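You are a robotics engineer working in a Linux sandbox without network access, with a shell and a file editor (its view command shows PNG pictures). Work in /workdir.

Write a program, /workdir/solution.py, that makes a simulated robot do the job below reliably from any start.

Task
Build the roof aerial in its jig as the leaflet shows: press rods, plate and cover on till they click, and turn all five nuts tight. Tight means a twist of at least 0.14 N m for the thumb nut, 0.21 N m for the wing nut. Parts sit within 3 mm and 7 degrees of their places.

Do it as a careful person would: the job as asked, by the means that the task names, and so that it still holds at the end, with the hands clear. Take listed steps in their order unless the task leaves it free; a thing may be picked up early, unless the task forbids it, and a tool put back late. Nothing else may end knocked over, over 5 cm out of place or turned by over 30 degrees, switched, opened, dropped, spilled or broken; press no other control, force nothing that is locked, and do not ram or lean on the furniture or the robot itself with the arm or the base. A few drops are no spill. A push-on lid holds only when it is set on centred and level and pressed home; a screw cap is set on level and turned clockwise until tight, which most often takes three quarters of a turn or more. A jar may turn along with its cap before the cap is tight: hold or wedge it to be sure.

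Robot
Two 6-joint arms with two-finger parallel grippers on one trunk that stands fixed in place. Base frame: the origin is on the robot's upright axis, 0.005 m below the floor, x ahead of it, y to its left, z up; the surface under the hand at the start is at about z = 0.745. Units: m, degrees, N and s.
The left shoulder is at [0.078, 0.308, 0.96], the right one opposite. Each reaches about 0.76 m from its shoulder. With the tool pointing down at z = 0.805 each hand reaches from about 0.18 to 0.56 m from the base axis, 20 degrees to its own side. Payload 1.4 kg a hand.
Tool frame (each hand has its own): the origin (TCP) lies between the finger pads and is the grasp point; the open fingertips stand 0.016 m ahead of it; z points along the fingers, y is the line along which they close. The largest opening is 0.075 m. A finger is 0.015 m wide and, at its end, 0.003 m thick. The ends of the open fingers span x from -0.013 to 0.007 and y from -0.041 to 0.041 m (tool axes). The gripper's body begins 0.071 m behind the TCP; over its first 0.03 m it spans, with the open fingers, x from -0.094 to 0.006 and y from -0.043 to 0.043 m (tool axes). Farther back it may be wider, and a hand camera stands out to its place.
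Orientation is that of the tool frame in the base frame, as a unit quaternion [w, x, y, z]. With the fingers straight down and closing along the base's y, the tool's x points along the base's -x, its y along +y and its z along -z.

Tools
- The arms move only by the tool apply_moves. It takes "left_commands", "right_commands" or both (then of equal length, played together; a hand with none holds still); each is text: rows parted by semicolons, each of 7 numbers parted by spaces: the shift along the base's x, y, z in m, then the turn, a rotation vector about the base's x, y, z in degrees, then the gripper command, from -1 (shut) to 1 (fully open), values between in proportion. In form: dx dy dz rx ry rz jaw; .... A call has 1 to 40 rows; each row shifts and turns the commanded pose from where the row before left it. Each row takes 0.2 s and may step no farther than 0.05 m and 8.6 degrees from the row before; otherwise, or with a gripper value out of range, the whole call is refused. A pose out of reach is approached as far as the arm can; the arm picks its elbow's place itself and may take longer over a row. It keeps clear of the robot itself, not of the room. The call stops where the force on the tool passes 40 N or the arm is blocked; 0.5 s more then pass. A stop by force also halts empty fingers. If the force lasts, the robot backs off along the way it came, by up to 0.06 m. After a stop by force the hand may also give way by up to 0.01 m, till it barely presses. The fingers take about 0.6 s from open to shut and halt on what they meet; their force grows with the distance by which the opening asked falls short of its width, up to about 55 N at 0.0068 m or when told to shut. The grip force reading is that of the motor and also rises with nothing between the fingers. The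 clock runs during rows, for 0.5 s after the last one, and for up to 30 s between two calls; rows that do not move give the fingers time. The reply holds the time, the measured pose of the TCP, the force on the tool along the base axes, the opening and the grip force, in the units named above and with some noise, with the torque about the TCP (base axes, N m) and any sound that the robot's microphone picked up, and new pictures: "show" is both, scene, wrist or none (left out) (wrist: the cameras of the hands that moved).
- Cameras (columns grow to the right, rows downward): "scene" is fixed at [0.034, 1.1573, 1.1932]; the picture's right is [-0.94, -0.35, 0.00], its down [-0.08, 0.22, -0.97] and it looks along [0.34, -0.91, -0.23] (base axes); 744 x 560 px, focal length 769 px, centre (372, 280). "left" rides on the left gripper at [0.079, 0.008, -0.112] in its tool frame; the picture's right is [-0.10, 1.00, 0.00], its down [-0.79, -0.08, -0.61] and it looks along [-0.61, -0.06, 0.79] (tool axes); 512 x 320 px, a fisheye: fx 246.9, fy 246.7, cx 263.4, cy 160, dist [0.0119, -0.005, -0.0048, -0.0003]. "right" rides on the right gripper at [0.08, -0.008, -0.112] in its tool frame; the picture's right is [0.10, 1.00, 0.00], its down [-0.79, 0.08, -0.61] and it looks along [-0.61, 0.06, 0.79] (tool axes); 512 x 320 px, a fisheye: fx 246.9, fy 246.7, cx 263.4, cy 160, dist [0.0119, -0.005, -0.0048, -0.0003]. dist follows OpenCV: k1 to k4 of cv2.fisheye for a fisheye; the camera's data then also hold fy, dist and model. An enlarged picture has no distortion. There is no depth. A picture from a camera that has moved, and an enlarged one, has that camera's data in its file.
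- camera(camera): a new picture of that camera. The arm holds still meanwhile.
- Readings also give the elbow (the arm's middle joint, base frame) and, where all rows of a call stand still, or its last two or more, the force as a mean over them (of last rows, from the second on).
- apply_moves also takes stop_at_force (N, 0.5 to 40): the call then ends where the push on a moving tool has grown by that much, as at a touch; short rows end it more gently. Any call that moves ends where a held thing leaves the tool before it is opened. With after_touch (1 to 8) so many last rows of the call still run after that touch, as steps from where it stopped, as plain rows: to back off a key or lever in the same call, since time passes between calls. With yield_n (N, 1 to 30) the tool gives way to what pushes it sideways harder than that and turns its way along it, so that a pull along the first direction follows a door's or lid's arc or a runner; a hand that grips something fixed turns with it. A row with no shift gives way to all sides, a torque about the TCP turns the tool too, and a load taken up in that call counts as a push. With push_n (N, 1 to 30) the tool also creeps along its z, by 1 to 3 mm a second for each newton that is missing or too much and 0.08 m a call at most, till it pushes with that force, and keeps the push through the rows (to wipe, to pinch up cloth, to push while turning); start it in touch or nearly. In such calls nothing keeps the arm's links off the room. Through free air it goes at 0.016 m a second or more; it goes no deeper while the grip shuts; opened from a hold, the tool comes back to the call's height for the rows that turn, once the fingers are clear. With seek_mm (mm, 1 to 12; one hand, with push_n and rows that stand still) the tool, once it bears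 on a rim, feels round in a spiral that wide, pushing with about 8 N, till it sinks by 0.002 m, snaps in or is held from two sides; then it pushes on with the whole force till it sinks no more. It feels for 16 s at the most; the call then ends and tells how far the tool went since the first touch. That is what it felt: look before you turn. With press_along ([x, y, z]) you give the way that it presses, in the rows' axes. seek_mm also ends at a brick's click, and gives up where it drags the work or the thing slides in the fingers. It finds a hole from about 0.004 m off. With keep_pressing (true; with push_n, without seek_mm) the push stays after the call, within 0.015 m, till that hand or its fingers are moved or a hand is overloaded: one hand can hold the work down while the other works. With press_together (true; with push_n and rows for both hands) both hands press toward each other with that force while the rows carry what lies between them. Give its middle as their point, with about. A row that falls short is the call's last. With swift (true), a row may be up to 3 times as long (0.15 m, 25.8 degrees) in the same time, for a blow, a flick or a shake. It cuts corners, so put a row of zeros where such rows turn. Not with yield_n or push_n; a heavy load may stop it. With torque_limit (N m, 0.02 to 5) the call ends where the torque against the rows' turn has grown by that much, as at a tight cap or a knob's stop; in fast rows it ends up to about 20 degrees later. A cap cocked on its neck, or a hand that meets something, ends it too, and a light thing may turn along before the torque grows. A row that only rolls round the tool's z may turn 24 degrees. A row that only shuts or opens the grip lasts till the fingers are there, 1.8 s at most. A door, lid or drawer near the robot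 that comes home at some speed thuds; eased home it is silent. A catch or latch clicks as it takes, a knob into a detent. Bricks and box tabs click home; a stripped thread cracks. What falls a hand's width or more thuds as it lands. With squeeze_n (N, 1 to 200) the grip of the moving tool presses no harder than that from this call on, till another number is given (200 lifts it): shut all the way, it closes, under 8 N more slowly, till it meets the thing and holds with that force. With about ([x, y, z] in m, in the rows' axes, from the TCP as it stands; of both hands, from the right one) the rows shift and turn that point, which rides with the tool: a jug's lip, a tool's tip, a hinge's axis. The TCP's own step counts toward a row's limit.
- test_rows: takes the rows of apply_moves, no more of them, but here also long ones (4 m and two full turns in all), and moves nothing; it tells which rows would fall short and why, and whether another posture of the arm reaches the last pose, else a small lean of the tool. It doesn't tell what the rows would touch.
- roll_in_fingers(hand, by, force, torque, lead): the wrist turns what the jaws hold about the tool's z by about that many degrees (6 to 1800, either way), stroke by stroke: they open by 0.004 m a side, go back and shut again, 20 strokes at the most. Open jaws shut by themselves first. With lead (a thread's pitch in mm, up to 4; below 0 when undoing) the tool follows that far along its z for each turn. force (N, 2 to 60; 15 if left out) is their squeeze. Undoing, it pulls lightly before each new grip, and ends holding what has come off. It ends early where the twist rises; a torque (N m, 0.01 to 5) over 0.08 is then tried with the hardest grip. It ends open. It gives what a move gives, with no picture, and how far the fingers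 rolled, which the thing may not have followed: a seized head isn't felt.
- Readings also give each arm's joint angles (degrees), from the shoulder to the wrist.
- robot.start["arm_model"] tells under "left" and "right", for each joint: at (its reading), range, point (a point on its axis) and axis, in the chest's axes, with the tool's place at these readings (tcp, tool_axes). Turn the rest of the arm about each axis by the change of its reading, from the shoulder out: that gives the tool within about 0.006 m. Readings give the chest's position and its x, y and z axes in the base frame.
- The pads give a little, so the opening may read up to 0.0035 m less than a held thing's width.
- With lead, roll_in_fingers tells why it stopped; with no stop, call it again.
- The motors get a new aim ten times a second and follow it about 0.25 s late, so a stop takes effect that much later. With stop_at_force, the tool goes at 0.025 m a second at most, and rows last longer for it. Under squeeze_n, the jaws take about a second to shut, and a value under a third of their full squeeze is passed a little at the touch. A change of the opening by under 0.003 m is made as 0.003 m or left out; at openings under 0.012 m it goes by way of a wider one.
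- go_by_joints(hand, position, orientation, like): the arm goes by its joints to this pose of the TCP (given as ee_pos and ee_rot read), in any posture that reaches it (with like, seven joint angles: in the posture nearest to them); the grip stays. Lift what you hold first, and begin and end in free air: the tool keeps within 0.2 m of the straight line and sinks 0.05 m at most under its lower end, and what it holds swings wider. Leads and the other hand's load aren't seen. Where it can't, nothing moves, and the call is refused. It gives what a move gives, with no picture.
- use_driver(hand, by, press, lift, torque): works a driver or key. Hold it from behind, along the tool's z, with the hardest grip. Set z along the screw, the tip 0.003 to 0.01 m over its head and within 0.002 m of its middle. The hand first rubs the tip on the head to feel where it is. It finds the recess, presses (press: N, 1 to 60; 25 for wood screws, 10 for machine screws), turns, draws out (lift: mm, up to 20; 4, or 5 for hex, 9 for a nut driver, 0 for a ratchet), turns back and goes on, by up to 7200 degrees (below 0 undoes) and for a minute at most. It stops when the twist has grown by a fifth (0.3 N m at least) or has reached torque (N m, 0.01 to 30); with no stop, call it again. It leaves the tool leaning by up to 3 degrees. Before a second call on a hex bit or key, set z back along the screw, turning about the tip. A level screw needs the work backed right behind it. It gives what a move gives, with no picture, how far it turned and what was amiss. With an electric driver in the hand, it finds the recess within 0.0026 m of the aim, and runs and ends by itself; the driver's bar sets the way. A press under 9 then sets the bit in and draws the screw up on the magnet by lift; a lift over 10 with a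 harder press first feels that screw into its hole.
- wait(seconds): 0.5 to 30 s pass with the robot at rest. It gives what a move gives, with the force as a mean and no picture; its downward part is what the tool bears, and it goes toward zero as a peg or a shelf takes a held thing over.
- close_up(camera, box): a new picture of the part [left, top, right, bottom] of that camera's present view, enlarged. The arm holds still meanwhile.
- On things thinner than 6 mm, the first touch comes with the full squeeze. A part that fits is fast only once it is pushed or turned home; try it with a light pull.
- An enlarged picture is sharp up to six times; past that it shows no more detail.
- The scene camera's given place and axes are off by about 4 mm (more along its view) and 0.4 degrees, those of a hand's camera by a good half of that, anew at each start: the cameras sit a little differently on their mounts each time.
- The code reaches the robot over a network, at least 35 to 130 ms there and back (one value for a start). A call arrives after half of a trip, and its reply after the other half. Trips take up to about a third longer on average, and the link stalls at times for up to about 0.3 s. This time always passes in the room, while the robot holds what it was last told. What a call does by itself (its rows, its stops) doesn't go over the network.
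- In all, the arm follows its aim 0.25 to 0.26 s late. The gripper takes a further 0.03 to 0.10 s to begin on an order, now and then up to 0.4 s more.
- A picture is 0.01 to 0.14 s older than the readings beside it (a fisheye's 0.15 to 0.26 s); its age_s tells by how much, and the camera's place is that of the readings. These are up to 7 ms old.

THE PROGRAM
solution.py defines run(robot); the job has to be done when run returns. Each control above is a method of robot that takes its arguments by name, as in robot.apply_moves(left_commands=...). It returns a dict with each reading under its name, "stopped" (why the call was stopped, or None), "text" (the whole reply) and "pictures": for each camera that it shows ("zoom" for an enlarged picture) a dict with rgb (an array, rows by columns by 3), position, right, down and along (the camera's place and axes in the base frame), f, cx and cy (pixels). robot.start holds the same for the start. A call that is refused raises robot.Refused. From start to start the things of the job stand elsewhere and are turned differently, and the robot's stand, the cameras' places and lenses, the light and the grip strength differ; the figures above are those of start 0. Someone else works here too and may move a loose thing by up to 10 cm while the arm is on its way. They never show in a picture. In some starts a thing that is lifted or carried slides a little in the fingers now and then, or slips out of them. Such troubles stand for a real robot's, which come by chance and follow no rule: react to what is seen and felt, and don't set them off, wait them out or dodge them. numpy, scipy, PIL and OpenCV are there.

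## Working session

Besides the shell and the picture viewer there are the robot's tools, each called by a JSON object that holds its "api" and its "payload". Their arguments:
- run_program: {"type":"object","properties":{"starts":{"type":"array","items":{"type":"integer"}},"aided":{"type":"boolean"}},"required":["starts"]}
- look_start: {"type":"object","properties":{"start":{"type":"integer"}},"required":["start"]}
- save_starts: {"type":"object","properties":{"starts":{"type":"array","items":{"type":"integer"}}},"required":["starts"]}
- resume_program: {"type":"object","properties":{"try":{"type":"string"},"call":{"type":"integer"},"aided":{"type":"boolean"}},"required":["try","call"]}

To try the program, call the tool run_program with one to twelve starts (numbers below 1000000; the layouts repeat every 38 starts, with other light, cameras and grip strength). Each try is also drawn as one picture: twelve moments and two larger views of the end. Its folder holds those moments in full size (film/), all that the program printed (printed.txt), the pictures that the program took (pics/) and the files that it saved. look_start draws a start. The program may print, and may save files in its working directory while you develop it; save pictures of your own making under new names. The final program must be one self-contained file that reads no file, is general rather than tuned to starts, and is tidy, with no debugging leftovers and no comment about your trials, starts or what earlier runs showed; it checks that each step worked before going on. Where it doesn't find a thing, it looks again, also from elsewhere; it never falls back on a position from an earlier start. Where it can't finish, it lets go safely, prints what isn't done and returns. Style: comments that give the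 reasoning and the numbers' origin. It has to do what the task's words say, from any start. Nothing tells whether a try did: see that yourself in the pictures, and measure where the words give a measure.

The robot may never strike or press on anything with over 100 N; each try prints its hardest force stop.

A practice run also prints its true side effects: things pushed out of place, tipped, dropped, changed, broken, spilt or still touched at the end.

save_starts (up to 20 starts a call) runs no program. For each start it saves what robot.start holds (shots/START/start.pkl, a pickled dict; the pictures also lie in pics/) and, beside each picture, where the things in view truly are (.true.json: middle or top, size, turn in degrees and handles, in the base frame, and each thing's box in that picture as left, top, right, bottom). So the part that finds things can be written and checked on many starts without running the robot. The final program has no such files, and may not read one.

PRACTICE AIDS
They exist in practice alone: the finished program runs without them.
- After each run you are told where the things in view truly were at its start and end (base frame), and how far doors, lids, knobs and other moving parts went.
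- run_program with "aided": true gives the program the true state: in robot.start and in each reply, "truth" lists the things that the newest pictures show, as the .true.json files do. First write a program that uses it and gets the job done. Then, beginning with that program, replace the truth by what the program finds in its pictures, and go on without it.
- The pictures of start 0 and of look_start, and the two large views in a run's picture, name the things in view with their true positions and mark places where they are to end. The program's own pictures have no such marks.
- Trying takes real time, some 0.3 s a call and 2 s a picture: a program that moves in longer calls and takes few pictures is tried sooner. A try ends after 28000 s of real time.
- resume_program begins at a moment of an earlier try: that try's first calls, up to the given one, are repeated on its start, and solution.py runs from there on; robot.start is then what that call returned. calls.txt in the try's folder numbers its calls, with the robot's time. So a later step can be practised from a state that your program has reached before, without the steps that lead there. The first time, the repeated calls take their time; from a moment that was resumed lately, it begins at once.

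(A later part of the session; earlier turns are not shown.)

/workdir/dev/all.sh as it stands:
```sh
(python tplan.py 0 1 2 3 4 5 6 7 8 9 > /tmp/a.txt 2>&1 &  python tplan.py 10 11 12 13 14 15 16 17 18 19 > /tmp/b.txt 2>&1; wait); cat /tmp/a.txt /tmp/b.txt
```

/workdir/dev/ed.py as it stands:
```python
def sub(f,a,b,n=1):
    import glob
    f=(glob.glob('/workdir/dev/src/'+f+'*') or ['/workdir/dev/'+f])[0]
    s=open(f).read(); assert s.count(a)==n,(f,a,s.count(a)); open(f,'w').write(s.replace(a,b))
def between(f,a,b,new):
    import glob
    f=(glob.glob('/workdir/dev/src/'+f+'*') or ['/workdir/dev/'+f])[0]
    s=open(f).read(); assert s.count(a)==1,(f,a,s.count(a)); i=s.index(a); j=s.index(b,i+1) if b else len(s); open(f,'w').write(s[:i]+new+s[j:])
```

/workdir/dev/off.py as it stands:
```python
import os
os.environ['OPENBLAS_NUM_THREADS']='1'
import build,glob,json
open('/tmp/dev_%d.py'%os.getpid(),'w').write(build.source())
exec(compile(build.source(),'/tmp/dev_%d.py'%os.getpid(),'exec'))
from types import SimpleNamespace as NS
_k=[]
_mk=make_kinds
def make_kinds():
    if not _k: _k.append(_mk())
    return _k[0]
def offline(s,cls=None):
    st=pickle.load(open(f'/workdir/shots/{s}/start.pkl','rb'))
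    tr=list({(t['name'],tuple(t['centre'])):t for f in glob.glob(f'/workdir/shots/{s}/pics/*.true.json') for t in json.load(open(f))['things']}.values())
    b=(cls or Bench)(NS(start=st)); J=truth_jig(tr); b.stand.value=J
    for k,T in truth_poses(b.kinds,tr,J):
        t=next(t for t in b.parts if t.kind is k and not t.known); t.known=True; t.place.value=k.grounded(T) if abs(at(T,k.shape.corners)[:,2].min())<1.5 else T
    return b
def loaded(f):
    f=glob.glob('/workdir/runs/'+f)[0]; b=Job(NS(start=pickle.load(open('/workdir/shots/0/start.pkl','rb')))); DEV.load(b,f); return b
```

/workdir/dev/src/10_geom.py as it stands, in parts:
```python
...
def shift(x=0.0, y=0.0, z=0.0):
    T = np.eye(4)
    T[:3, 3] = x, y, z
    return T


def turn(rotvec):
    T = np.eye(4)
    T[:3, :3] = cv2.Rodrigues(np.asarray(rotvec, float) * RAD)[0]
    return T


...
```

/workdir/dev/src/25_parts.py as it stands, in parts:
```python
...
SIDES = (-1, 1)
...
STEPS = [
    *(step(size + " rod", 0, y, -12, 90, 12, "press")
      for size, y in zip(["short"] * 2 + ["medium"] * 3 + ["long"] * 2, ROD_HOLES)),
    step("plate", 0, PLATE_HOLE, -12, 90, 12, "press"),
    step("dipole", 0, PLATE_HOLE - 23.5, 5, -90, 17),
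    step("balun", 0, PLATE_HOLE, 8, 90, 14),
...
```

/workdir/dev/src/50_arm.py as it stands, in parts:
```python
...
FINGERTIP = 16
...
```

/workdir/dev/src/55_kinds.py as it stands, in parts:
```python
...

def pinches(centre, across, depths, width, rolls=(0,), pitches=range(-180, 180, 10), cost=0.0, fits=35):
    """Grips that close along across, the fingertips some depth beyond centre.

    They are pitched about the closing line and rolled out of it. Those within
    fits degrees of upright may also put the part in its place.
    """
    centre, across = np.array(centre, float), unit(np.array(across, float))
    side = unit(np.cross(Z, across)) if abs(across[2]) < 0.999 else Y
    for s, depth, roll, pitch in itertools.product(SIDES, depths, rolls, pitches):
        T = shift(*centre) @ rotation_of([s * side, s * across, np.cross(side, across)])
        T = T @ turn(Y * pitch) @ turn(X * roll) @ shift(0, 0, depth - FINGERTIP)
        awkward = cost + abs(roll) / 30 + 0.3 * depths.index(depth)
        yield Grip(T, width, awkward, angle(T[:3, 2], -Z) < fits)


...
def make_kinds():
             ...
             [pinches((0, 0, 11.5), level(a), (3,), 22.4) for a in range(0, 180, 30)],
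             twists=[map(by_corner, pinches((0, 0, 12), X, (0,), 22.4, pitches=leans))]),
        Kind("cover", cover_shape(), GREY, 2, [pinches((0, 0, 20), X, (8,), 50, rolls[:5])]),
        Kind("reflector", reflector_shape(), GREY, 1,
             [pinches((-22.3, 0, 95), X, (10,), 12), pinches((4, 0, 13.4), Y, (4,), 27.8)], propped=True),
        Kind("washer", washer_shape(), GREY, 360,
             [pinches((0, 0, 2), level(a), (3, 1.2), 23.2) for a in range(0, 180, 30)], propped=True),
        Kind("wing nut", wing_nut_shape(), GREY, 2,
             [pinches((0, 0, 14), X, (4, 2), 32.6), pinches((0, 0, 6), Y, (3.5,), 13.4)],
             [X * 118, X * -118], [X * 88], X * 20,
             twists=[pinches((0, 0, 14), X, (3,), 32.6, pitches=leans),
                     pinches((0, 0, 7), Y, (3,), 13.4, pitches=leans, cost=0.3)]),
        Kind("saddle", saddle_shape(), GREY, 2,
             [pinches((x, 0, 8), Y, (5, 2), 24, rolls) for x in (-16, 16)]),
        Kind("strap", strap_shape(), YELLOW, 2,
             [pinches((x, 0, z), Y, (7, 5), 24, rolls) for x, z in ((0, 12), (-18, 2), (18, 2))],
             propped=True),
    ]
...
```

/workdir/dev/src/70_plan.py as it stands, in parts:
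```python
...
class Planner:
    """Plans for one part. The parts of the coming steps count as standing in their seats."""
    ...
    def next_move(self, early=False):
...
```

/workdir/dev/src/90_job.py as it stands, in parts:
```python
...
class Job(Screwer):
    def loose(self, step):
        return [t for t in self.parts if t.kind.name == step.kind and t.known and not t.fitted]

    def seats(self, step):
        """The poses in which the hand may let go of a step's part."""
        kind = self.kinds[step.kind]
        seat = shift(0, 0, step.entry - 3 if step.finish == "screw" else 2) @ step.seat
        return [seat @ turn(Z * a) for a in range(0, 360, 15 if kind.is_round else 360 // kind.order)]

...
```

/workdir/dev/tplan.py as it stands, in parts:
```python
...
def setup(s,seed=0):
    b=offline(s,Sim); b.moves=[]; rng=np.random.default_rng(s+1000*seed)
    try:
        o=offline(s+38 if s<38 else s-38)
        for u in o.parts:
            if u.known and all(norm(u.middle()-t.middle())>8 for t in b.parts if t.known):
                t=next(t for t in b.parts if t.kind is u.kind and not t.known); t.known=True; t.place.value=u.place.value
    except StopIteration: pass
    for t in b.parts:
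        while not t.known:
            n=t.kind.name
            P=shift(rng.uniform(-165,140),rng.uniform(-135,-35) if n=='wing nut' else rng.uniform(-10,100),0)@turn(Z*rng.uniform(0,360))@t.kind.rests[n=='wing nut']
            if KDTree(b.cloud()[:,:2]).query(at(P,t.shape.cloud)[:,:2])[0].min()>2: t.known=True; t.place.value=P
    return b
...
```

```bash
cd /workdir/dev && sed -i "s/@t.kind.rests\[n=='wing nut'\]/@t.kind.postures[-(n=='wing nut')][0]/" tplan.py && (time bash all.sh) 2>&1 | cut -c1-330
```

```text
START 0 [ 486. -135.] 68s moves 25 BAD [(18, 'wing nut', array([  32., -117.,    7.]), 'no grip'), (19, 'wing nut', array([-165.,  -62.,    7.]), 'no grip')]
     ba:l42/42>!(-135,82)@0 sh:l35/35>!(-118,421) sh:l40/38>(-105,412) th:r0/0>(-95,-98)@2 me:l10/68>(-115,432) th:r10/10>!(-85,-258)@5 co:r0/0>(-125,-198)@5 wi:r24/44>!(-135,182)@6
START 1 [468. -62.] 43s moves 24 BAD [(19, 'wing nut', array([-55., -53.,   7.]), 'no grip')]
     sh:l15/15>(-84,-4) sh:l40/38>(-115,92) th:l30/30>(-145,42)@3 th:r0/0>(-95,-248)@5 wi:r28/40>(-135,122)@6 wi:r48/48>!(-145,-158)@7
START 2 [472. -44.] 60s moves 23 BAD [(18, 'wing nut', array([ -98., -128.,    7.]), 'no grip'), (19, 'wing nut', array([ 43., -84.,   7.]), 'no grip')]
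     pl:l0/0>(-135,132)@0 sh:l50/50>(-96,-31) sh:r10/68>(-55,182) th:l30/30>(-145,-178)@3 th:r0/0>(-75,-228)@4 wi:l19/52>!(-135,-268)@7
START 3 [386.  65.] 23s moves 26  []
     th:l10/10>(25,432)@2 co:l0/0>(-65,442)@4 th:l0/0>(55,352)@5 wi:r25/45>!(75,-408)@6 lo:l40/38>(95,322) wi:r25/45>!(145,-398)@7 wi:r28/40>(-85,-228)@7
START 4 [ 364. -112.] 22s moves 27  []
     pl:r19/19>!(125,-18)@0 th:r0/0>(-135,162)@3 th:r0/0>(115,-138)@5 wi:l18/50>(-125,232)@6 lo:l0/0>(75,339) lo:l40/38>(75,352) wi:r38/30>(115,-288)@7 wi:r38/30>(65,-138)@7
START 5 [ 385. -105.] 46s moves 26 BAD [(19, 'wing nut', array([149., -71.,   7.]), 'no grip')]
     co:r10/10>(-135,132)@2 th:r0/0>(75,-118)@5 wi:l17/53>!(95,402)@5 lo:l30/30>(55,329) lo:l40/38>(5,352) wi:l48/51>!(15,422)@7 wi:l0/0>(-135,72) wi:l10/10>(-135,72)
START 6 [529. -79.] 63s moves 28 BAD [(12, 'cover', array([130.,  68.,  15.]), 'no grip'), (19, 'wing nut', array([ 32., -98.,   7.]), 'no grip')]
     me:r40/38>(-125,72) th:r0/0>(-135,-258)@3 me:l22/10>(-18,443) me:l40/38>(-125,72) me:l40/40>!(-104,68) me:l40/38>(-125,72) wi:r28/40>(-145,-198)@5 lo:l18/69>(-95,-28) wi:r28/40>(-145,22)@8 ba:l30/30>(-135,92) st:r38/38>(-105,-248)@13
START 7 [359.  68.] 57s moves 24 BAD [(18, 'wing nut', array([-103., -112.,    7.]), 'no grip'), (19, 'wing nut', array([-172.,  -56.,    7.]), 'no grip')]
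     pl:l10/10>!(-105,-8)@0 co:l8/8>(115,322)@2 th:l0/0>(45,392)@3 me:l10/68>(105,392) me:l20/58>(125,82) wi:l28/40>(115,412)@6 lo:l40/38>(45,432)
START 8 [ 521. -102.] 28s moves 23 BAD [(19, 'wing nut', array([ 82., -41.,   7.]), 'no grip')]
     ba:l47/47>!(-145,-178)@0 co:r20/20>(-135,112)@2 th:l40/40>(-115,32)@4 wi:r28/40>(-145,-298)@7 wi:r28/40>(-85,-258)@7
START 9 [444.  21.] 47s moves 27  []
     th:l20/20>(55,332)@2 th:l10/10>(-135,62)@3 co:l20/20>(-125,-118)@4 me:l20/58>(-85,442) wi:l27/55>!(-35,362)@6 wi:r28/40>(-85,-228)@6 wi:l0/0>(-145,42) wi:l24/45>!(-75,-228)
START 10 [414. -84.] 50s moves 23 BAD [(18, 'wing nut', array([-112.,  -90.,    7.]), 'no grip'), (19, 'wing nut', array([135., -47.,   7.]), 'no grip')]
     th:r0/0>(-135,72)@4 th:r0/0>(-145,142)@4 co:r20/20>(65,-248)@4 me:l25/48>(-45,432) wi:l30/39>!(-105,122)@5 lo:l19/38>(-65,-68)
START 11 [398.  -4.] 48s moves 28 BAD [(19, 'wing nut', array([-147., -131.,    7.]), 'no grip')]
     pl:l0/0>(-105,-68)@0 me:l35/38>(-55,422) co:l0/0>(-5,362)@4 me:l15/15>(-58,401) me:l40/38>(-55,422) th:r20/20>(-135,72)@6 wi:l28/40>(-135,202)@6 lo:l0/0>(112,341) lo:l40/38>(-15,422) wi:r28/40>(75,-408)@7
START 12 [433.  84.] 71s moves 21 BAD [(15, 'wing nut', array([-80., -44.,   7.]), 'no grip'), (18, 'wing nut', array([-101., -101.,    7.]), 'no grip'), (19, 'wing nut', array([  34., -131.,    7.]), 'no grip')]
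     pl:l0/0>(-135,102)@0 sh:l0/0>(-76,98) sh:l20/58>(-55,2) th:l0/0>(-35,432)@4 lo:l20/58>(-45,-78)
START 13 [406. -83.] 60s moves 26 BAD [(19, 'wing nut', array([-149.,  -95.,    7.]), 'no grip')]
     sh:l21/48>(45,442) th:r0/0>(-145,42)@3 co:r0/0>(65,-248)@4 me:l10/68>(85,392) lo:l20/20>(65,349) lo:l40/38>(5,362) wi:r29/54>!(-85,-258)@7 wi:r48/51>!(65,-248)
START 14 [378.  81.] 15s moves 27  []
     sh:l20/58>(65,322) co:l0/0>(-25,432)@3 th:l0/0>(-135,-108)@4 wi:l48/20>(-65,-228)@6 wi:l28/40>(135,332)@6 lo:l15/50>(-45,-98) wi:l38/30>(75,422)@7 re:r0/0>(35,-427)
START 15 [509.  24.] 69s moves 26 BAD [(18, 'wing nut', array([ 54., -48.,   7.]), 'no grip'), (19, 'wing nut', array([ 57., -91.,   7.]), 'no grip')]
     sh:l20/20>(-105,-25) sh:r40/38>(-145,-18) sh:l44/44>!(-158,-198) sh:r10/68>(-75,162) th:l20/20>(-65,442)@2 co:l0/0>(-135,72)@2 th:l0/0>(-55,332)@4 me:l20/58>(-65,92) wi:r18/50>(-135,-208)@7
START 16 [406. -32.] 49s moves 25 BAD [(19, 'wing nut', array([144., -74.,   7.]), 'no grip')]
     sh:l20/20>(-78,123) sh:r40/38>(-55,-8) co:l10/10>(-135,82)@2 th:r0/0>(-65,-98)@3 th:l0/0>(65,342)@3 wi:r28/40>(-145,-158)@7 wi:r28/40>(-145,-398)@7
START 17 [389. -95.] 60s moves 25 BAD [(19, 'wing nut', array([-148.,  -40.,    7.]), 'no grip')]
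     th:l10/10>(-135,112)@3 me:l40/38>(55,442) co:r0/0>(85,-118)@4 me:l20/58>(-25,442) lo:l10/68>(65,392) wi:r24/51>!(65,-408)@7 wi:r29/54>!(-85,-258)@8
START 18 [521.  14.] 61s moves 27 BAD [(19, 'wing nut', array([ 33., -68.,   7.]), 'no grip')]
     ba:l26/26>!(-135,192)@0 th:l23/23>!(-125,402)@2 th:l30/30>!(-85,342)@3 lo:l0/50>(-126,-242) lo:r10/68>(-105,-48) wi:r48/20>(-95,-258)@6 lo:l45/45>(-98,1) lo:l40/38>(-135,-18) wi:r28/40>(-115,-198)@7
START 19 [476.   6.] 62s moves 22 BAD [(18, 'wing nut', array([ 82., -78.,   7.]), 'no grip'), (19, 'wing nut', array([118., -33.,   7.]), 'no grip')]
     sh:l20/58>(-75,2) th:l0/0>(-45,432)@2 me:l0/0>(-44,28) me:l40/38>(-125,152) wi:r28/40>(-145,-158)@6

real	9m8.899s
user	16m25.263s
sys	0m15.979s
```

```bash
cd /workdir/dev && cat > e.py <<'E'
from ed import *
sub('55',"[pinches((0, 0, 14), X, (4, 2), 32.6), pinches((0, 0, 6), Y, (3.5,), 13.4)],\n             [X * 118, X * -118], [X * 88], X * 20,",
"[pinches((0, 0, 14), X, (4, 2), 32.6), pinches((0, 0, 6), Y, (3.5,), 13.4),\n              pinches((0, 0, 11), X, (3,), 32.6, cost=0.8, fits=0, sideways=(-3.5, 2.5))],\n             [X * 88, X * -88], [X * 118], X * 20,")
sub('55',"pitches=range(-180, 180, 10), cost=0.0, fits=35):","pitches=range(-180, 180, 10), cost=0.0, fits=35,\n            sideways=(0,)):")
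sub('55',"    They are pitched about the closing line and rolled out of it. Those within\n    fits degrees of upright may also put the part in its place.","    They are pitched about the closing line, rolled out of it and shifted sideways. Those\n    within fits degrees of upright may also put the part in its place.")
sub('55',"for s, depth, roll, pitch in itertools.product(SIDES, depths, rolls, pitches):","for s, depth, roll, pitch, x in itertools.product(SIDES, depths, rolls, pitches, sideways):")
sub('55',"@ shift(0, 0, depth - FINGERTIP)","@ shift(x, 0, depth - FINGERTIP)")
E
python e.py; cat > t28.py <<'E'
from tplan import *
for s in (0,4,8):
    b=setup(s); rng=np.random.default_rng(0)
    for i in range(7):
        t=b.loose(STEPS[i])[0]; t.place.value=STEPS[i].seat; t.fitted=True
    t=b.loose(STEPS[15])[0]
    for yaw in range(0,360,45):
        t.place.value=shift(-60,400,0)@turn(Z*yaw)@t.kind.postures[-1][0]
        Planner(b,t,b.seats(STEPS[18])).next_move()
E
python t28.py | cut -c1-170; sed -i "s/@t.kind.postures\[-(n=='wing nut')\]\[0\]/@t.kind.rests[n=='wing nut']/" tplan.py
```

```text
[0 0s w5] plan wing nut 5.66 left via [-60.  400.   10.3] -> [-115.   431.5    6.7] up 118 88 w 32.6 tip [ 0.  -1.9 14.7] lean 8 22
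[0 0s w6] plan wing nut 5.83 left via [-60.  400.   10.3] -> [-130.3  200.2    6.7] up 118 88 w 32.6 tip [ 0.  -1.7 15. ] lean 2 32
[0 0s w7] plan wing nut 5.75 left via [-60.  400.   10.3] -> [-130.3  200.2    6.7] up 118 88 w 32.6 tip [ 0.  -1.9 14.7] lean 8 22
[0 0s w9] plan wing nut 5.67 left via [-60.  400.   10.3] -> [-130.3  200.2    6.7] up 118 88 w 32.6 tip [ 0.  -1.9 14.7] lean 8 22
[0 0s w11] plan wing nut 5.65 left via [-60.  400.   10.3] -> [-130.3  200.2    6.7] up 118 88 w 32.6 tip [ 0.  -1.9 14.7] lean 8 22
[0 0s w12] plan wing nut 5.64 left via [-60.  400.   10.3] -> [-115.   431.5    6.7] up 118 88 w 32.6 tip [ 0.  -1.9 14.7] lean 8 22
[0 0s w13] plan wing nut 5.64 left via [-60.  400.   10.3] -> [-115.   431.5    6.7] up 118 88 w 32.6 tip [ 0.  -1.9 14.7] lean 8 22
[0 0s w15] plan wing nut 5.64 left via [-60.  400.   10.3] -> [-115.   431.5    6.7] up 118 88 w 32.6 tip [ 0.  -1.9 14.7] lean 8 22
[0 0s w17] plan wing nut 5.94 left via [-60.  400.   10.3] -> [ 45.  422.5   6.7] up 118 88 w 32.6 tip [ 0.  -1.9 14.7] lean 8 22
[0 0s w18] plan wing nut 6.08 left via [-60.  400.   10.3] -> [ 50.3 430.2   6.7] up 118 88 w 32.6 tip [ 0.  -1.7 15. ] lean 2 32
[0 0s w20] plan wing nut 5.79 left via [-60.  400.   10.3] -> [ 45.  422.5   6.7] up 118 88 w 32.6 tip [ 0.  -1.9 14.7] lean 8 22
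[0 0s w21] plan wing nut 5.79 left via [-60.  400.   10.3] -> [ 45.  422.5   6.7] up 118 88 w 32.6 tip [ 0.  -1.9 14.7] lean 8 22
[0 0s w23] plan wing nut 5.86 left via [-60.  400.   10.3] -> [ 45.  422.5   6.7] up 118 88 w 32.6 tip [ 0.  -1.9 14.7] lean 8 22
[0 0s w24] plan wing nut 5.94 left via [-60.  400.   10.3] -> [ 45.  422.5   6.7] up 118 88 w 32.6 tip [ 0.  -1.9 14.7] lean 8 22
[0 0s w26] plan wing nut 5.94 left via [-60.  400.   10.3] -> [ 45.  422.5   6.7] up 118 88 w 32.6 tip [ 0.  -1.9 14.7] lean 8 22
[0 0s w27] plan wing nut 5.94 left via [-60.  400.   10.3] -> [ 45.  422.5   6.7] up 118 88 w 32.6 tip [ 0.  -1.9 14.7] lean 8 22
[0 0s w29] plan wing nut 5.67 left via [-60.  400.   10.3] -> [-125.   372.5    6.7] up 118 88 w 32.6 tip [ 0.  -1.9 14.7] lean 8 22
[0 0s w30] plan wing nut 5.85 left via [-60.  400.   10.3] -> [-129.7   -9.8    6.7] up 118 88 w 32.6 tip [ 0.  -1.7 15. ] lean 2 32
[0 0s w31] plan wing nut 5.96 left via [-60.  400.   10.3] -> [-129.7   -9.8    6.7] up 118 88 w 32.6 tip [ 0.  -1.7 15. ] lean 2 32
[0 0s w32] plan wing nut 5.88 left via [-60.  400.   10.3] -> [-129.7   -9.8    6.7] up 118 88 w 32.6 tip [ 0.  -1.7 15. ] lean 2 32
[0 0s w34] plan wing nut 5.67 left via [-60.  400.   10.3] -> [-125.   372.5    6.7] up 118 88 w 32.6 tip [ 0.  -1.9 14.7] lean 8 22
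[0 0s w35] plan wing nut 5.66 left via [-60.  400.   10.3] -> [-125.   372.5    6.7] up 118 88 w 32.6 tip [ 0.  -1.9 14.7] lean 8 22
[0 0s w36] plan wing nut 5.66 left via [-60.  400.   10.3] -> [-125.   372.5    6.7] up 118 88 w 32.6 tip [ 0.  -1.9 14.7] lean 8 22
[0 0s w37] plan wing nut 5.66 left via [-60.  400.   10.3] -> [-125.   372.5    6.7] up 118 88 w 32.6 tip [ 0.  -1.9 14.7] lean 8 22
```

```bash
cd /workdir/dev; ls; wc -l src/*; cat conf; cat r7.py; cat all.sh; cat build.py; cat devtools.py
```

```text
D.json
D2.json
__pycache__
a.png
all.sh
build.py
c10.txt
cal1.py
cal2.py
cal3.py
cal4.py
cal5.py
conf
devtools.py
e.py
ed.py
jl.py
k1.py
k2.py
lay.py
lay2.py
lay3.py
leaf.py
lib0.py
m.png
meas.py
meas2.py
mont.py
off.py
pm.py
r1.py
r2.py
r3.py
r4.py
r5.py
r6.py
r7.py
r8.py
r9.py
sfm1.py
sfm2.py
src
t1.py
t10.py
t11.py
t12.py
t13.py
t14.py
t15.py
t16.py
t17.py
t18.py
t19.py
t2.py
t20.py
t21.py
t22.py
t23.py
t24.py
t25.py
t26.py
t27.py
t28.py
t3.py
t4.py
t5.py
t6.py
t7.py
t8.py
t9.py
tcol.py
tplan.py
v.sh
    97 src/10_geom.py
   148 src/20_shape.py
   140 src/25_parts.py
   125 src/30_view.py
    92 src/40_belief.py
   334 src/50_arm.py
   141 src/55_kinds.py
   112 src/60_sight.py
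   198 src/65_bench.py
    90 src/67_path.py
   178 src/70_plan.py
   235 src/75_survey.py
   126 src/80_handle.py
   115 src/85_build.py
   123 src/87_screw.py
   105 src/90_job.py
  2359 total
dict()
def run(robot):
    DEV.out=open('out.txt','w')
    import traceback,glob
    b=Job(Spy(robot))
    C=eval(open('/workdir/dev/conf').read())
    try:
        if robot.start['time_s']>1:
            DEV.load(b,glob.glob('/workdir/runs/'+C['state'])[0])
            for a in b.arms: a.read(robot.start)
        else:
            b.find_jig(); b.search(); DEV.check(b); DEV.save(b,'s')
        for k in range(sum(t.fitted for t in b.parts),C.get('last',20)):
            DEV.say('STEP',k,STEPS[k].kind); DEV.limit=time.time()+C.get('limit',1500)
            b.take_step(STEPS[k:])
            DEV.save(b,'k%d'%k)
        for a in b.arms: b.park(a)
        DEV.say('FINISHED')
    except Exception: DEV.say(traceback.format_exc()); DEV.save(b,'x')
(python tplan.py 0 1 2 3 4 5 6 7 8 9 > /tmp/a.txt 2>&1 &  python tplan.py 10 11 12 13 14 15 16 17 18 19 > /tmp/b.txt 2>&1; wait); cat /tmp/a.txt /tmp/b.txt
import glob,sys,re
def source(dev=True):
    s=''.join(open(f).read() for f in sorted(glob.glob('/workdir/dev/src/*.py')))
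    if dev: return s+open('/workdir/dev/devtools.py').read()
    return ''.join(l for l in s.splitlines(True) if not l.rstrip().endswith('#dev')).rstrip()+'\n'
if __name__=='__main__':
    s=source(False) if sys.argv[1]=='final' else source()+open('/workdir/dev/'+sys.argv[1]).read()
    compile(s,'s','exec'); open('/workdir/solution.py','w').write(s); print(len(s.splitlines()),'lines')
# appended to development builds only
import os,sys,time,pickle
np.set_printoptions(suppress=True,linewidth=200,precision=1)
class DEV:
    out=sys.stdout; log=[]; meas=[]; n=0; calls=0; t=0; t0=time.time(); draw=True; limit=1e99; dir='.'
    @staticmethod
    def say(*a): print('[%d %.0fs w%.0f]'%(DEV.calls,DEV.t,time.time()-DEV.t0),*[round(float(x),2) if isinstance(x,(float,np.floating)) else x for x in a],file=DEV.out,flush=True)
    @staticmethod
    def show(fit,tag):
        DEV.n+=1
        if not DEV.draw: return
        im=np.ascontiguousarray(fit.picture.rgb[...,::-1]).astype(np.uint8)
        for T,c in((fit.guess,(0,160,255)),(fit.T,(255,0,255))):
            f=copy.copy(fit); f.T=T
            for u in np.round(fit.picture.pixels(at(T,f.edges()[0]))).astype(int)[::2 if c[0]==0 else 1]: im[u[1]:u[1]+2,u[0]:u[0]+2]=c
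        cv2.imwrite(DEV.dir+'/f%04d_%03d_%s.jpg'%(DEV.calls,DEV.n,tag.replace(' ','')),im)
    @staticmethod
    def fit(bench,arm,thing,fit,guess,surprise):
        DEV.show(fit,thing.kind.name)
        if fit.score>0.4 and not thing.holder: DEV.meas.append(dict(call=DEV.calls,side=arm.side,thing=-1 if thing is bench.jig else bench.parts.index(thing),motors=arm.motors,play=arm.play,ja=getattr(arm,'reply')[arm.side+'_joint angles'],score=fit.score,read=fit.reading(),aim=arm.aim,held=bool(arm.held)))
        W=thing.pose(); c=shift(*(thing.shape.middle if thing is not bench.jig else (0,arm.pose()[1,3],46))); d=as_six(inv(guess.T@c)@fit.T@c)
        DEV.say('  fit',DEV.n,arm.side[0],thing.kind.name,'held' if thing.holder else '','sc',fit.score,'len',round(fit.length),'d',W[:3,:3]@d[:3],W[:3,:3]@d[3:],'sur',surprise)
    @staticmethod
    def plan(p,cost,m):
        if not m: return DEV.say('plan',p.thing.kind.name,'NONE',as_six(p.thing.pose()))
        P=p.thing.pose()
        DEV.say('plan',p.thing.kind.name,cost,m.arm.side,'final' if m.final else 'via',P[:3,3],'->',m.target[:3,3],'up %.0f %.0f'%(angle(P[:3,2],Z),angle(m.target[:3,2],Z)),'w',m.grip.width,'tip',at(m.grip.T,Z*16),'lean %.0f %.0f'%(angle((P@m.grip.T)[:3,2],-Z),angle((m.target@m.grip.T)[:3,2],-Z)))
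    @staticmethod
    def blob(middle,radius,kind,fits,fit):
        if fit: DEV.show(fit,'B%02d'%(fit.score*100)+fit.kind.name)
        DEV.say(' blob',DEV.n,middle[:2].round(),round(radius),kind and kind.name,[(f.kind.name,round(float(f.score),2),round(f.length),*(f.note if f is fit else())) for f in sorted(filter(None,fits),key=lambda f:-f.score)[:3]])
    @staticmethod
    def masks(rgb,masks,clear):
        if not DEV.draw or os.path.exists('m%04d.jpg'%DEV.calls): return
        o=np.zeros(rgb.shape,np.uint8)+60
        for (k,m),c in list(zip(masks,[(0,0,255),(0,255,255),(255,0,0),(255,255,255)]))[::-1]: o[m]=c
        o[~clear]//=4; cv2.imwrite('m%04d.jpg'%DEV.calls,np.vstack([rgb[...,::-1].astype(np.uint8),o]))
    @staticmethod
    def check(b):
        tr=list(truth_poses(b.kinds,b.robot.seen.values(),b.stand.value)) if b.robot.seen else []
        for t in b.parts:
            DEV.say('part',t.kind.name,t.known and (t.middle(),'z0 %.1f tilt %.0f yaw %.0f'%(at(t.pose(),t.shape.corners)[:,2].min(),angle(t.pose()[:3,2],Z),bearing(t.pose()[:3,1]))))
    @staticmethod
    def save(b,tag):
        S=dict(L=vars(b.fisheye),P=b.belief.P,U=[u.value for u in b.belief.unknowns],rests=b.rests,
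            A=[{k:v for k,v in vars(a).items() if isinstance(v,(np.ndarray,float,int,bool))} for a in b.arms],
            T=[({k:v for k,v in vars(t).items() if k not in('kind','shape','place','holder')},t.holder and t.holder.side) for t in b.parts],
            B={k:v for k,v in vars(b).items() if isinstance(v,(np.ndarray,float,int,bool))},done=[b.parts.index(t) for t in getattr(b,'done',[])])
        pickle.dump((DEV.log,DEV.meas),open('log.pkl','wb'))
        pickle.dump(S,open('state_%s_%d.pkl'%(tag,DEV.calls),'wb'))
    @staticmethod
    def load(b,f):
        S=pickle.load(open(f,'rb')); b.belief.P[:]=S['P']; vars(b.fisheye).update(S.get('L',{})); vars(b).update(S['B']); b.done=[b.parts[k] for k in S['done']]
        for u,v in zip(b.belief.unknowns,S['U']): u.value=v
        for a,d in zip(b.arms,S['A']): vars(a).update(d)
        for t,(d,h) in zip(b.parts,S['T']):
            vars(t).update(d)
            if h: t.holder=b.arms[h=='right']; t.holder.held=t
        DEV.calls=int(f[:-4].split('_')[-1])
class Spy:
    def __init__(s,r): s.r=r; s.start=r.start; s.Refused=r.Refused; s.log=[]; s.seen={}; s.truth=r.start.get('truth',[]); s.fix()
    def fix(s):
        if 'scene' not in s.start.get('pictures',{}):
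            f='/workdir/shots/%s/start.pkl'%os.getcwd().split('start')[-1]
            old=pickle.load(open(f if os.path.exists(f) else '/workdir/shots/0/start.pkl','rb'))
            s.start={**old,**s.start,'pictures':old['pictures']}
    def __getattr__(s,n):
        def f(**k):
            if time.time()>DEV.limit or os.path.exists('/workdir/STOP'): raise RuntimeError('time limit')
            r=getattr(s.r,n)(**k); DEV.calls+=1; DEV.t=r.get('time_s',DEV.t); s.truth=r.get('truth',s.truth)
            odd=[l for l in r['text'].split('\n') if not re.match(r'(left|right)(_| joints)|chest|time_s|stops so far',l)] if n not in('camera','close_up') else []
            odd=[l for l in odd if not l.startswith('stops so far')]
            if odd: DEV.say('  !!',n,odd)
            return r
        return f
def truth_jig(truth):
    g=lambda n:[t for t in truth if t['name']==n][0]
    bal,dip=g('balun board'),g('dipole loop'); d=np.subtract(bal['centre'],dip['centre'])
    J=turn(Z*(bearing(d)-bearing([136,582.6]))); J[:3,3]=np.multiply(dip['centre'],1000)-at(J,[0,-342.6,0]); J[2,3]=bal['foot_top_z'][0]*1000-10
    return J
NAMES={'short director rod':'short rod','medium director rod':'medium rod','long director rod':'long rod','terminal plate':'plate','terminal cover':'cover','dipole loop':'dipole','balun board':'balun','thumb nut':'thumb nut','reflector grid':'reflector','nylon washer':'washer','mast saddle':'saddle','mast strap':'strap','wing nut':'wing nut'}
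def truth_poses(kinds,truth,J):
    for t in truth:
        if t['name'] in NAMES:
            k=kinds[NAMES[t['name']]]
            yield k,inv(J)@shift(*np.multiply(t['centre'],1000))@turn(Z*t['yaw'])@turn(Y*t['tilt'])@shift(*-k.shape.middle)
def _rel(s,t,seat,a=None):
    a=a or t.holder; r=as_six(inv(shift(*seat[:3,3]))@t.pose()@inv(seat)@shift(*seat[:3,3]))
    DEV.say('    ',s,r,*(('F',a.reply[a.side+'_wrist_force'],'M',a.reply[a.side+'_ft_torque'],'gap',a.gap) if a else ()))
DEV.rel=_rel
```

```bash
cd /workdir/dev; cat src/90_job.py src/87_screw.py
```

```text
# ----------------------------------------------------------------------------
# The job
# ----------------------------------------------------------------------------

class Job(Screwer):
    def loose(self, step):
        return [t for t in self.parts if t.kind.name == step.kind and t.known and not t.fitted]

    def seats(self, step):
        """The poses in which the hand may let go of a step's part."""
        kind = self.kinds[step.kind]
        seat = shift(0, 0, step.entry - 3 if step.finish == "screw" else 2) @ step.seat
        return [seat @ turn(Z * a) for a in range(0, 360, 15 if kind.is_round else 360 // kind.order)]

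    def clear_away(self, thing, coming, step):
        """Moves a part aside now if, after the coming steps, it would be harder to get at."""
        for _ in range(3):
            planner = Planner(self, thing, self.seats(step), coming)
            later, _ = planner.next_move()
            # What lies under the aerial is also hard to see.
            above = planner.cloud[planner.cloud[:, 2] > BOOM_TOP + 2]
            later += 1.5 * (norm((above - thing.middle())[:, :2], axis=1).min() < 20)
            now, move = planner.next_move(early=True) if later > 3 else (np.inf, None)
            if not now < later - 0.3:
                break
            self.pick(thing, move)
            self.set_down(thing, move.target)

    def make_room(self, steps):
        """Sees to the loose parts near the first of these steps, before its part roofs them over."""
        roof = KDTree(at(steps[0].seat, self.kinds[steps[0].kind].shape.cloud)[:, :2])
        for k, step in {step.kind: (k, step) for k, step in enumerate(steps) if step.kind != steps[0].kind}.values():
            for thing in self.loose(step):
                if not thing.handy and roof.query(thing.middle()[:2])[0] < 130:
                    self.clear_away(thing, steps[:k], step)
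                    thing.handy = True

    def fetch(self, step):
        """Gets a part for the step into a grip that can seat it; returns it and its seat."""
        things, seats = self.loose(step), self.seats(step)
        for _ in range(6):
            plans = [(Planner(self, thing, seats).next_move(), thing) for thing in things]
            (_, move), thing = min(plans, key=lambda plan: plan[0][0])
            if not move:
                raise GiveUp("no grip reaches the " + step.kind)
            self.pick(thing, move)
            if move.final:
                return thing, step.seat @ turn(Z * bearing((inv(step.seat) @ move.target)[:3, 0]))
            self.set_down(thing, move.target)
            things = [thing]
        raise Mishap("it doesn't come to lie handily")

    def is_on(self, thing, step):
        """Whether a part has got past the top of its stud or the boom."""
        return (self.misfit(thing, step.seat) < [3, step.entry - 2 if step.finish == "screw" else 4.5, 8]).all()

    def do_step(self, step):
        thing = next((t for t in self.loose(step) if self.is_on(t, step)), None)
        if not thing:
            thing, seat = self.fetch(step)
            self.heard.clear()
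            self.insert(thing, seat, step)
            self.withdraw(thing.holder, thing, seat)
            if not self.is_on(thing, step) and not self.latched():
                raise Mishap("it sits askew")
        if step.finish == "press" and not self.latched():
            self.withdraw(self.press(thing), thing, step.seat)
            if not self.latched():
                raise Mishap("it hasn't clicked")
        if step.finish == "screw":
            self.screw(thing, step.seat)
        thing.fitted = True
        self.heard.clear()
        DEV.say("DONE", step.kind, self.misfit(thing, step.seat))  #dev

    def empty_hands(self):
        """Puts down what a hand still holds, or notes where it fell."""
        for arm in self.arms:
            thing = arm.held
            if thing and arm.gap < EMPTY:
                self.lose(thing, "it has fallen")
            if thing:
                self.set_down(thing, Planner(self, thing).nearest_spot())

    def take_step(self, steps):
        """Does the first of these steps, starting over after each mishap."""
        step = steps[0]
        for _ in range(12):
            try:
                self.empty_hands()
                if self.lost:
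                    self.search(self.lost.kind, self.lost.middle())
                    self.lost = None
                if not self.loose(step):
                    self.search(self.kinds[step.kind])
                if not self.loose(step):
                    raise GiveUp(f"the {step.kind} isn't to be found")
                self.make_room(steps)
                return self.do_step(step)
            except Mishap as mishap:
                print(f"At the {step.kind}: {mishap}.")
                DEV.say("MISHAP", mishap)  #dev
        raise GiveUp(f"the {step.kind} went wrong again and again")


# ----------------------------------------------------------------------------
# Turning the nuts
# ----------------------------------------------------------------------------

Stroke = namedtuple("Stroke", "arm grip yaw length")
HOVER = 22  # mm over a grip on a nut, where the fingers are clear of it
FINGER_ROOM = 9  # how much wider than a nut the fingers open
TIGHT = {"thumb nut": 0.14, "wing nut": 0.21}  # N m, from the task
LEAD = 0.9 / 360  # mm for a degree; the threads are M5 and M6
MOST_TURNS = 12  # nearly twice what a thread is long


class Screwer(Builder):
    def strokes(self, thing, seat):
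        """All clockwise turns of a nut on its seat that the arms have room for."""
        cloud = self.cloud(but=thing)
        # The fingertips pass over what is low, or rest on it, as on the balun's core.
        cloud = cloud[(norm(cloud - seat[:3, 3], axis=1) < 200) & (cloud[:, 2] > seat[2, 3] + 13)]
        yaws = np.arange(0, -360, -10)
        for arm, grip in itertools.product(self.arms, thing.kind.twists):
            poses = np.array([seat @ turn(Z * yaw) @ grip.T for yaw in yaws])
            costs = self.reach_cost(arm, poses) + self.reach_cost(arm, shift(0, 0, HOVER) @ poses)
            free = [np.isfinite(cost) and self.clearance(T, grip.width + FINGER_ROOM, cloud) > 2
                    and self.elbow_room(arm, T, arm.rough_angles(T)) > 0 for cost, T in zip(costs, poses)]
            for k in np.flatnonzero(free):
                yield Stroke(arm, grip, yaws[k], 10 * (np.argmin(np.roll(free, -k)) - 1))

    def best_stroke(self, thing, strokes):
        """The stroke that turns farthest from how the nut stands."""
        def merit(stroke):
            askew = abs(wrap(stroke.yaw - bearing(thing.pose()[:3, 0]), 360 / thing.kind.order))
            # The blades are wide enough for wing tips 16 degrees askew; closing on the hub, they square the wings up.
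            misses = askew > (16 if stroke.grip.width > 30 else 28)
            return (stroke.length - 0.06 * askew ** 2 - 1000 * (misses or stroke.length < 20)
                    - 0.5 * angle(stroke.grip.T[:3, 2], -Z) - 50 * stroke.grip.cost)

        return max(strokes, key=merit)

    def take_nut(self, thing, seat, stroke):
        """Grips the nut on its stud for a stroke."""
        arm = stroke.arm

        def tool(height):
            P = thing.pose()
            return shift(*P[:2, 3], max(P[2, 3], seat[2, 3]) + height) @ turn(Z * stroke.yaw) @ stroke.grip.T

        arm.opening = stroke.grip.width + FINGER_ROOM
        self.travel(arm, tool(HOVER - 6))
        if not self.sight_seat(arm, thing, seat):
            self.confirm(arm, thing, seat)
            self.travel(arm, tool(HOVER - 6))
        DEV.rel("nut", thing, seat)  #dev
        arm.settle(tool(13), 2.5, 6, tries=2)
        arm.glide(tool(0), pace=6, touching=True)
        DEV.say("    down", at(arm.pose(), Z * 16) - at(tool(0), Z * 16), arm.reply[arm.side + "_wrist_force"])  #dev
        arm.jaws(0)
        if not arm.grips(stroke.grip):
            self.leave_nut(arm, thing, stroke)
            raise Mishap("the fingers missed the nut")

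    def twist(self, arm, thing, angles, **options):
        """Turns the hand about the nut's axis; returns how far it got and the torque that it then bears."""
        T, axis = arm.pose(), thing.pose()[:3, 3]
        # The aerial weighs under 3 N and lies loose in the jig, so the hand keeps it down.
        arm.bear_down([shift(0, 0, -a * LEAD) @ turn_about(axis, Z * -a) @ T for a in angles],
                      [2] * len(angles), at(inv(T), axis), **options)
        turned = (-rotvec(arm.pose() @ inv(T))[2] + 20) % 360 - 20
        thing.place.reset(thing.place.estimate() @ turn(Z * -turned) @ shift(0, 0, -turned * LEAD), about(0, 0))
        force, torque = arm.reply[arm.side + "_wrist_force"], arm.reply[arm.side + "_ft_torque"]
        torque = (torque + np.cross(arm.pose()[:3, 3] - axis, force) / 1000)[2]
        DEV.say("    twist", angles[-1], turned, at(arm.pose() @ inv(T), axis) - axis, force, "Mz", torque, arm.gap)  #dev
        return turned, torque

    def leave_nut(self, arm, thing, stroke):
        arm.jaws(stroke.grip.width + FINGER_ROOM)
        arm.glide(shift(0, 0, HOVER) @ arm.pose(), touching=True)
        thing.place.loosen([0, 0, 0.5, 0.1, 0.1, 8])

    def tighten(self, arm, thing, room, enough):
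        """Turns on in small steps, within room degrees; tells whether the torque stayed above enough."""
        torques = [0]
        while room > 0 and len(torques) < 16:
            turned, torque = self.twist(arm, thing, [8])
            room -= turned
            torques.append(torque)
            if min(torques[-2:]) > enough or torque > 1.35 * enough:
                return True
        return False

    def screw(self, thing, seat):
        """Runs a nut down its stud, and tightens it."""
        tight = TIGHT[thing.kind.name]
        strokes = list(self.strokes(thing, seat))
        if not strokes:
            raise GiveUp("no hand has room to turn the " + thing.kind.name)
        # The stud tells where the nut is; the pictures then need only tell how high, and how it is turned.
        P = thing.pose()
        thing.place.reset(shift(*seat[:2, 3], P[2, 3]) @ turn(Z * bearing(P[:3, 0])), [0.4, 0.4, 1.5, 0.5, 0.5, 3])
        idle = [0.06]  # the torques read while it runs freely: the joints' friction
        total = 0
        while total < MOST_TURNS * 360 and len(idle) < 100:
            stroke = self.best_stroke(thing, strokes)
            arm = stroke.arm
            DEV.say("stroke", arm.side, stroke.yaw, stroke.length, stroke.grip.width, angle(stroke.grip.T[:3, 2], -Z), total)  #dev
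            self.take_nut(thing, seat, stroke)
            turned, torque = self.twist(arm, thing, eased(stroke.length // 24 + 2) * stroke.length,
                                        swift=True, torque_limit=tight)
            total += turned
            idle.append(torque)
            # Half as much again as is asked for, since a reading scatters by 0.04 N m.
            enough = max(np.median(idle), 0.06) + 1.5 * tight
            done = ((turned < stroke.length - 8 or torque > enough - tight / 2)
                    and self.tighten(arm, thing, stroke.length + 8 - turned, enough))
            self.leave_nut(arm, thing, stroke)
            if "crack" in self.heard:
                raise GiveUp("a thread has stripped")
            if done:
                self.sight_seat(arm, thing, seat)
                DEV.rel("tight", thing, seat)  #dev
                return
        raise Mishap("the nut doesn't get tight")
```

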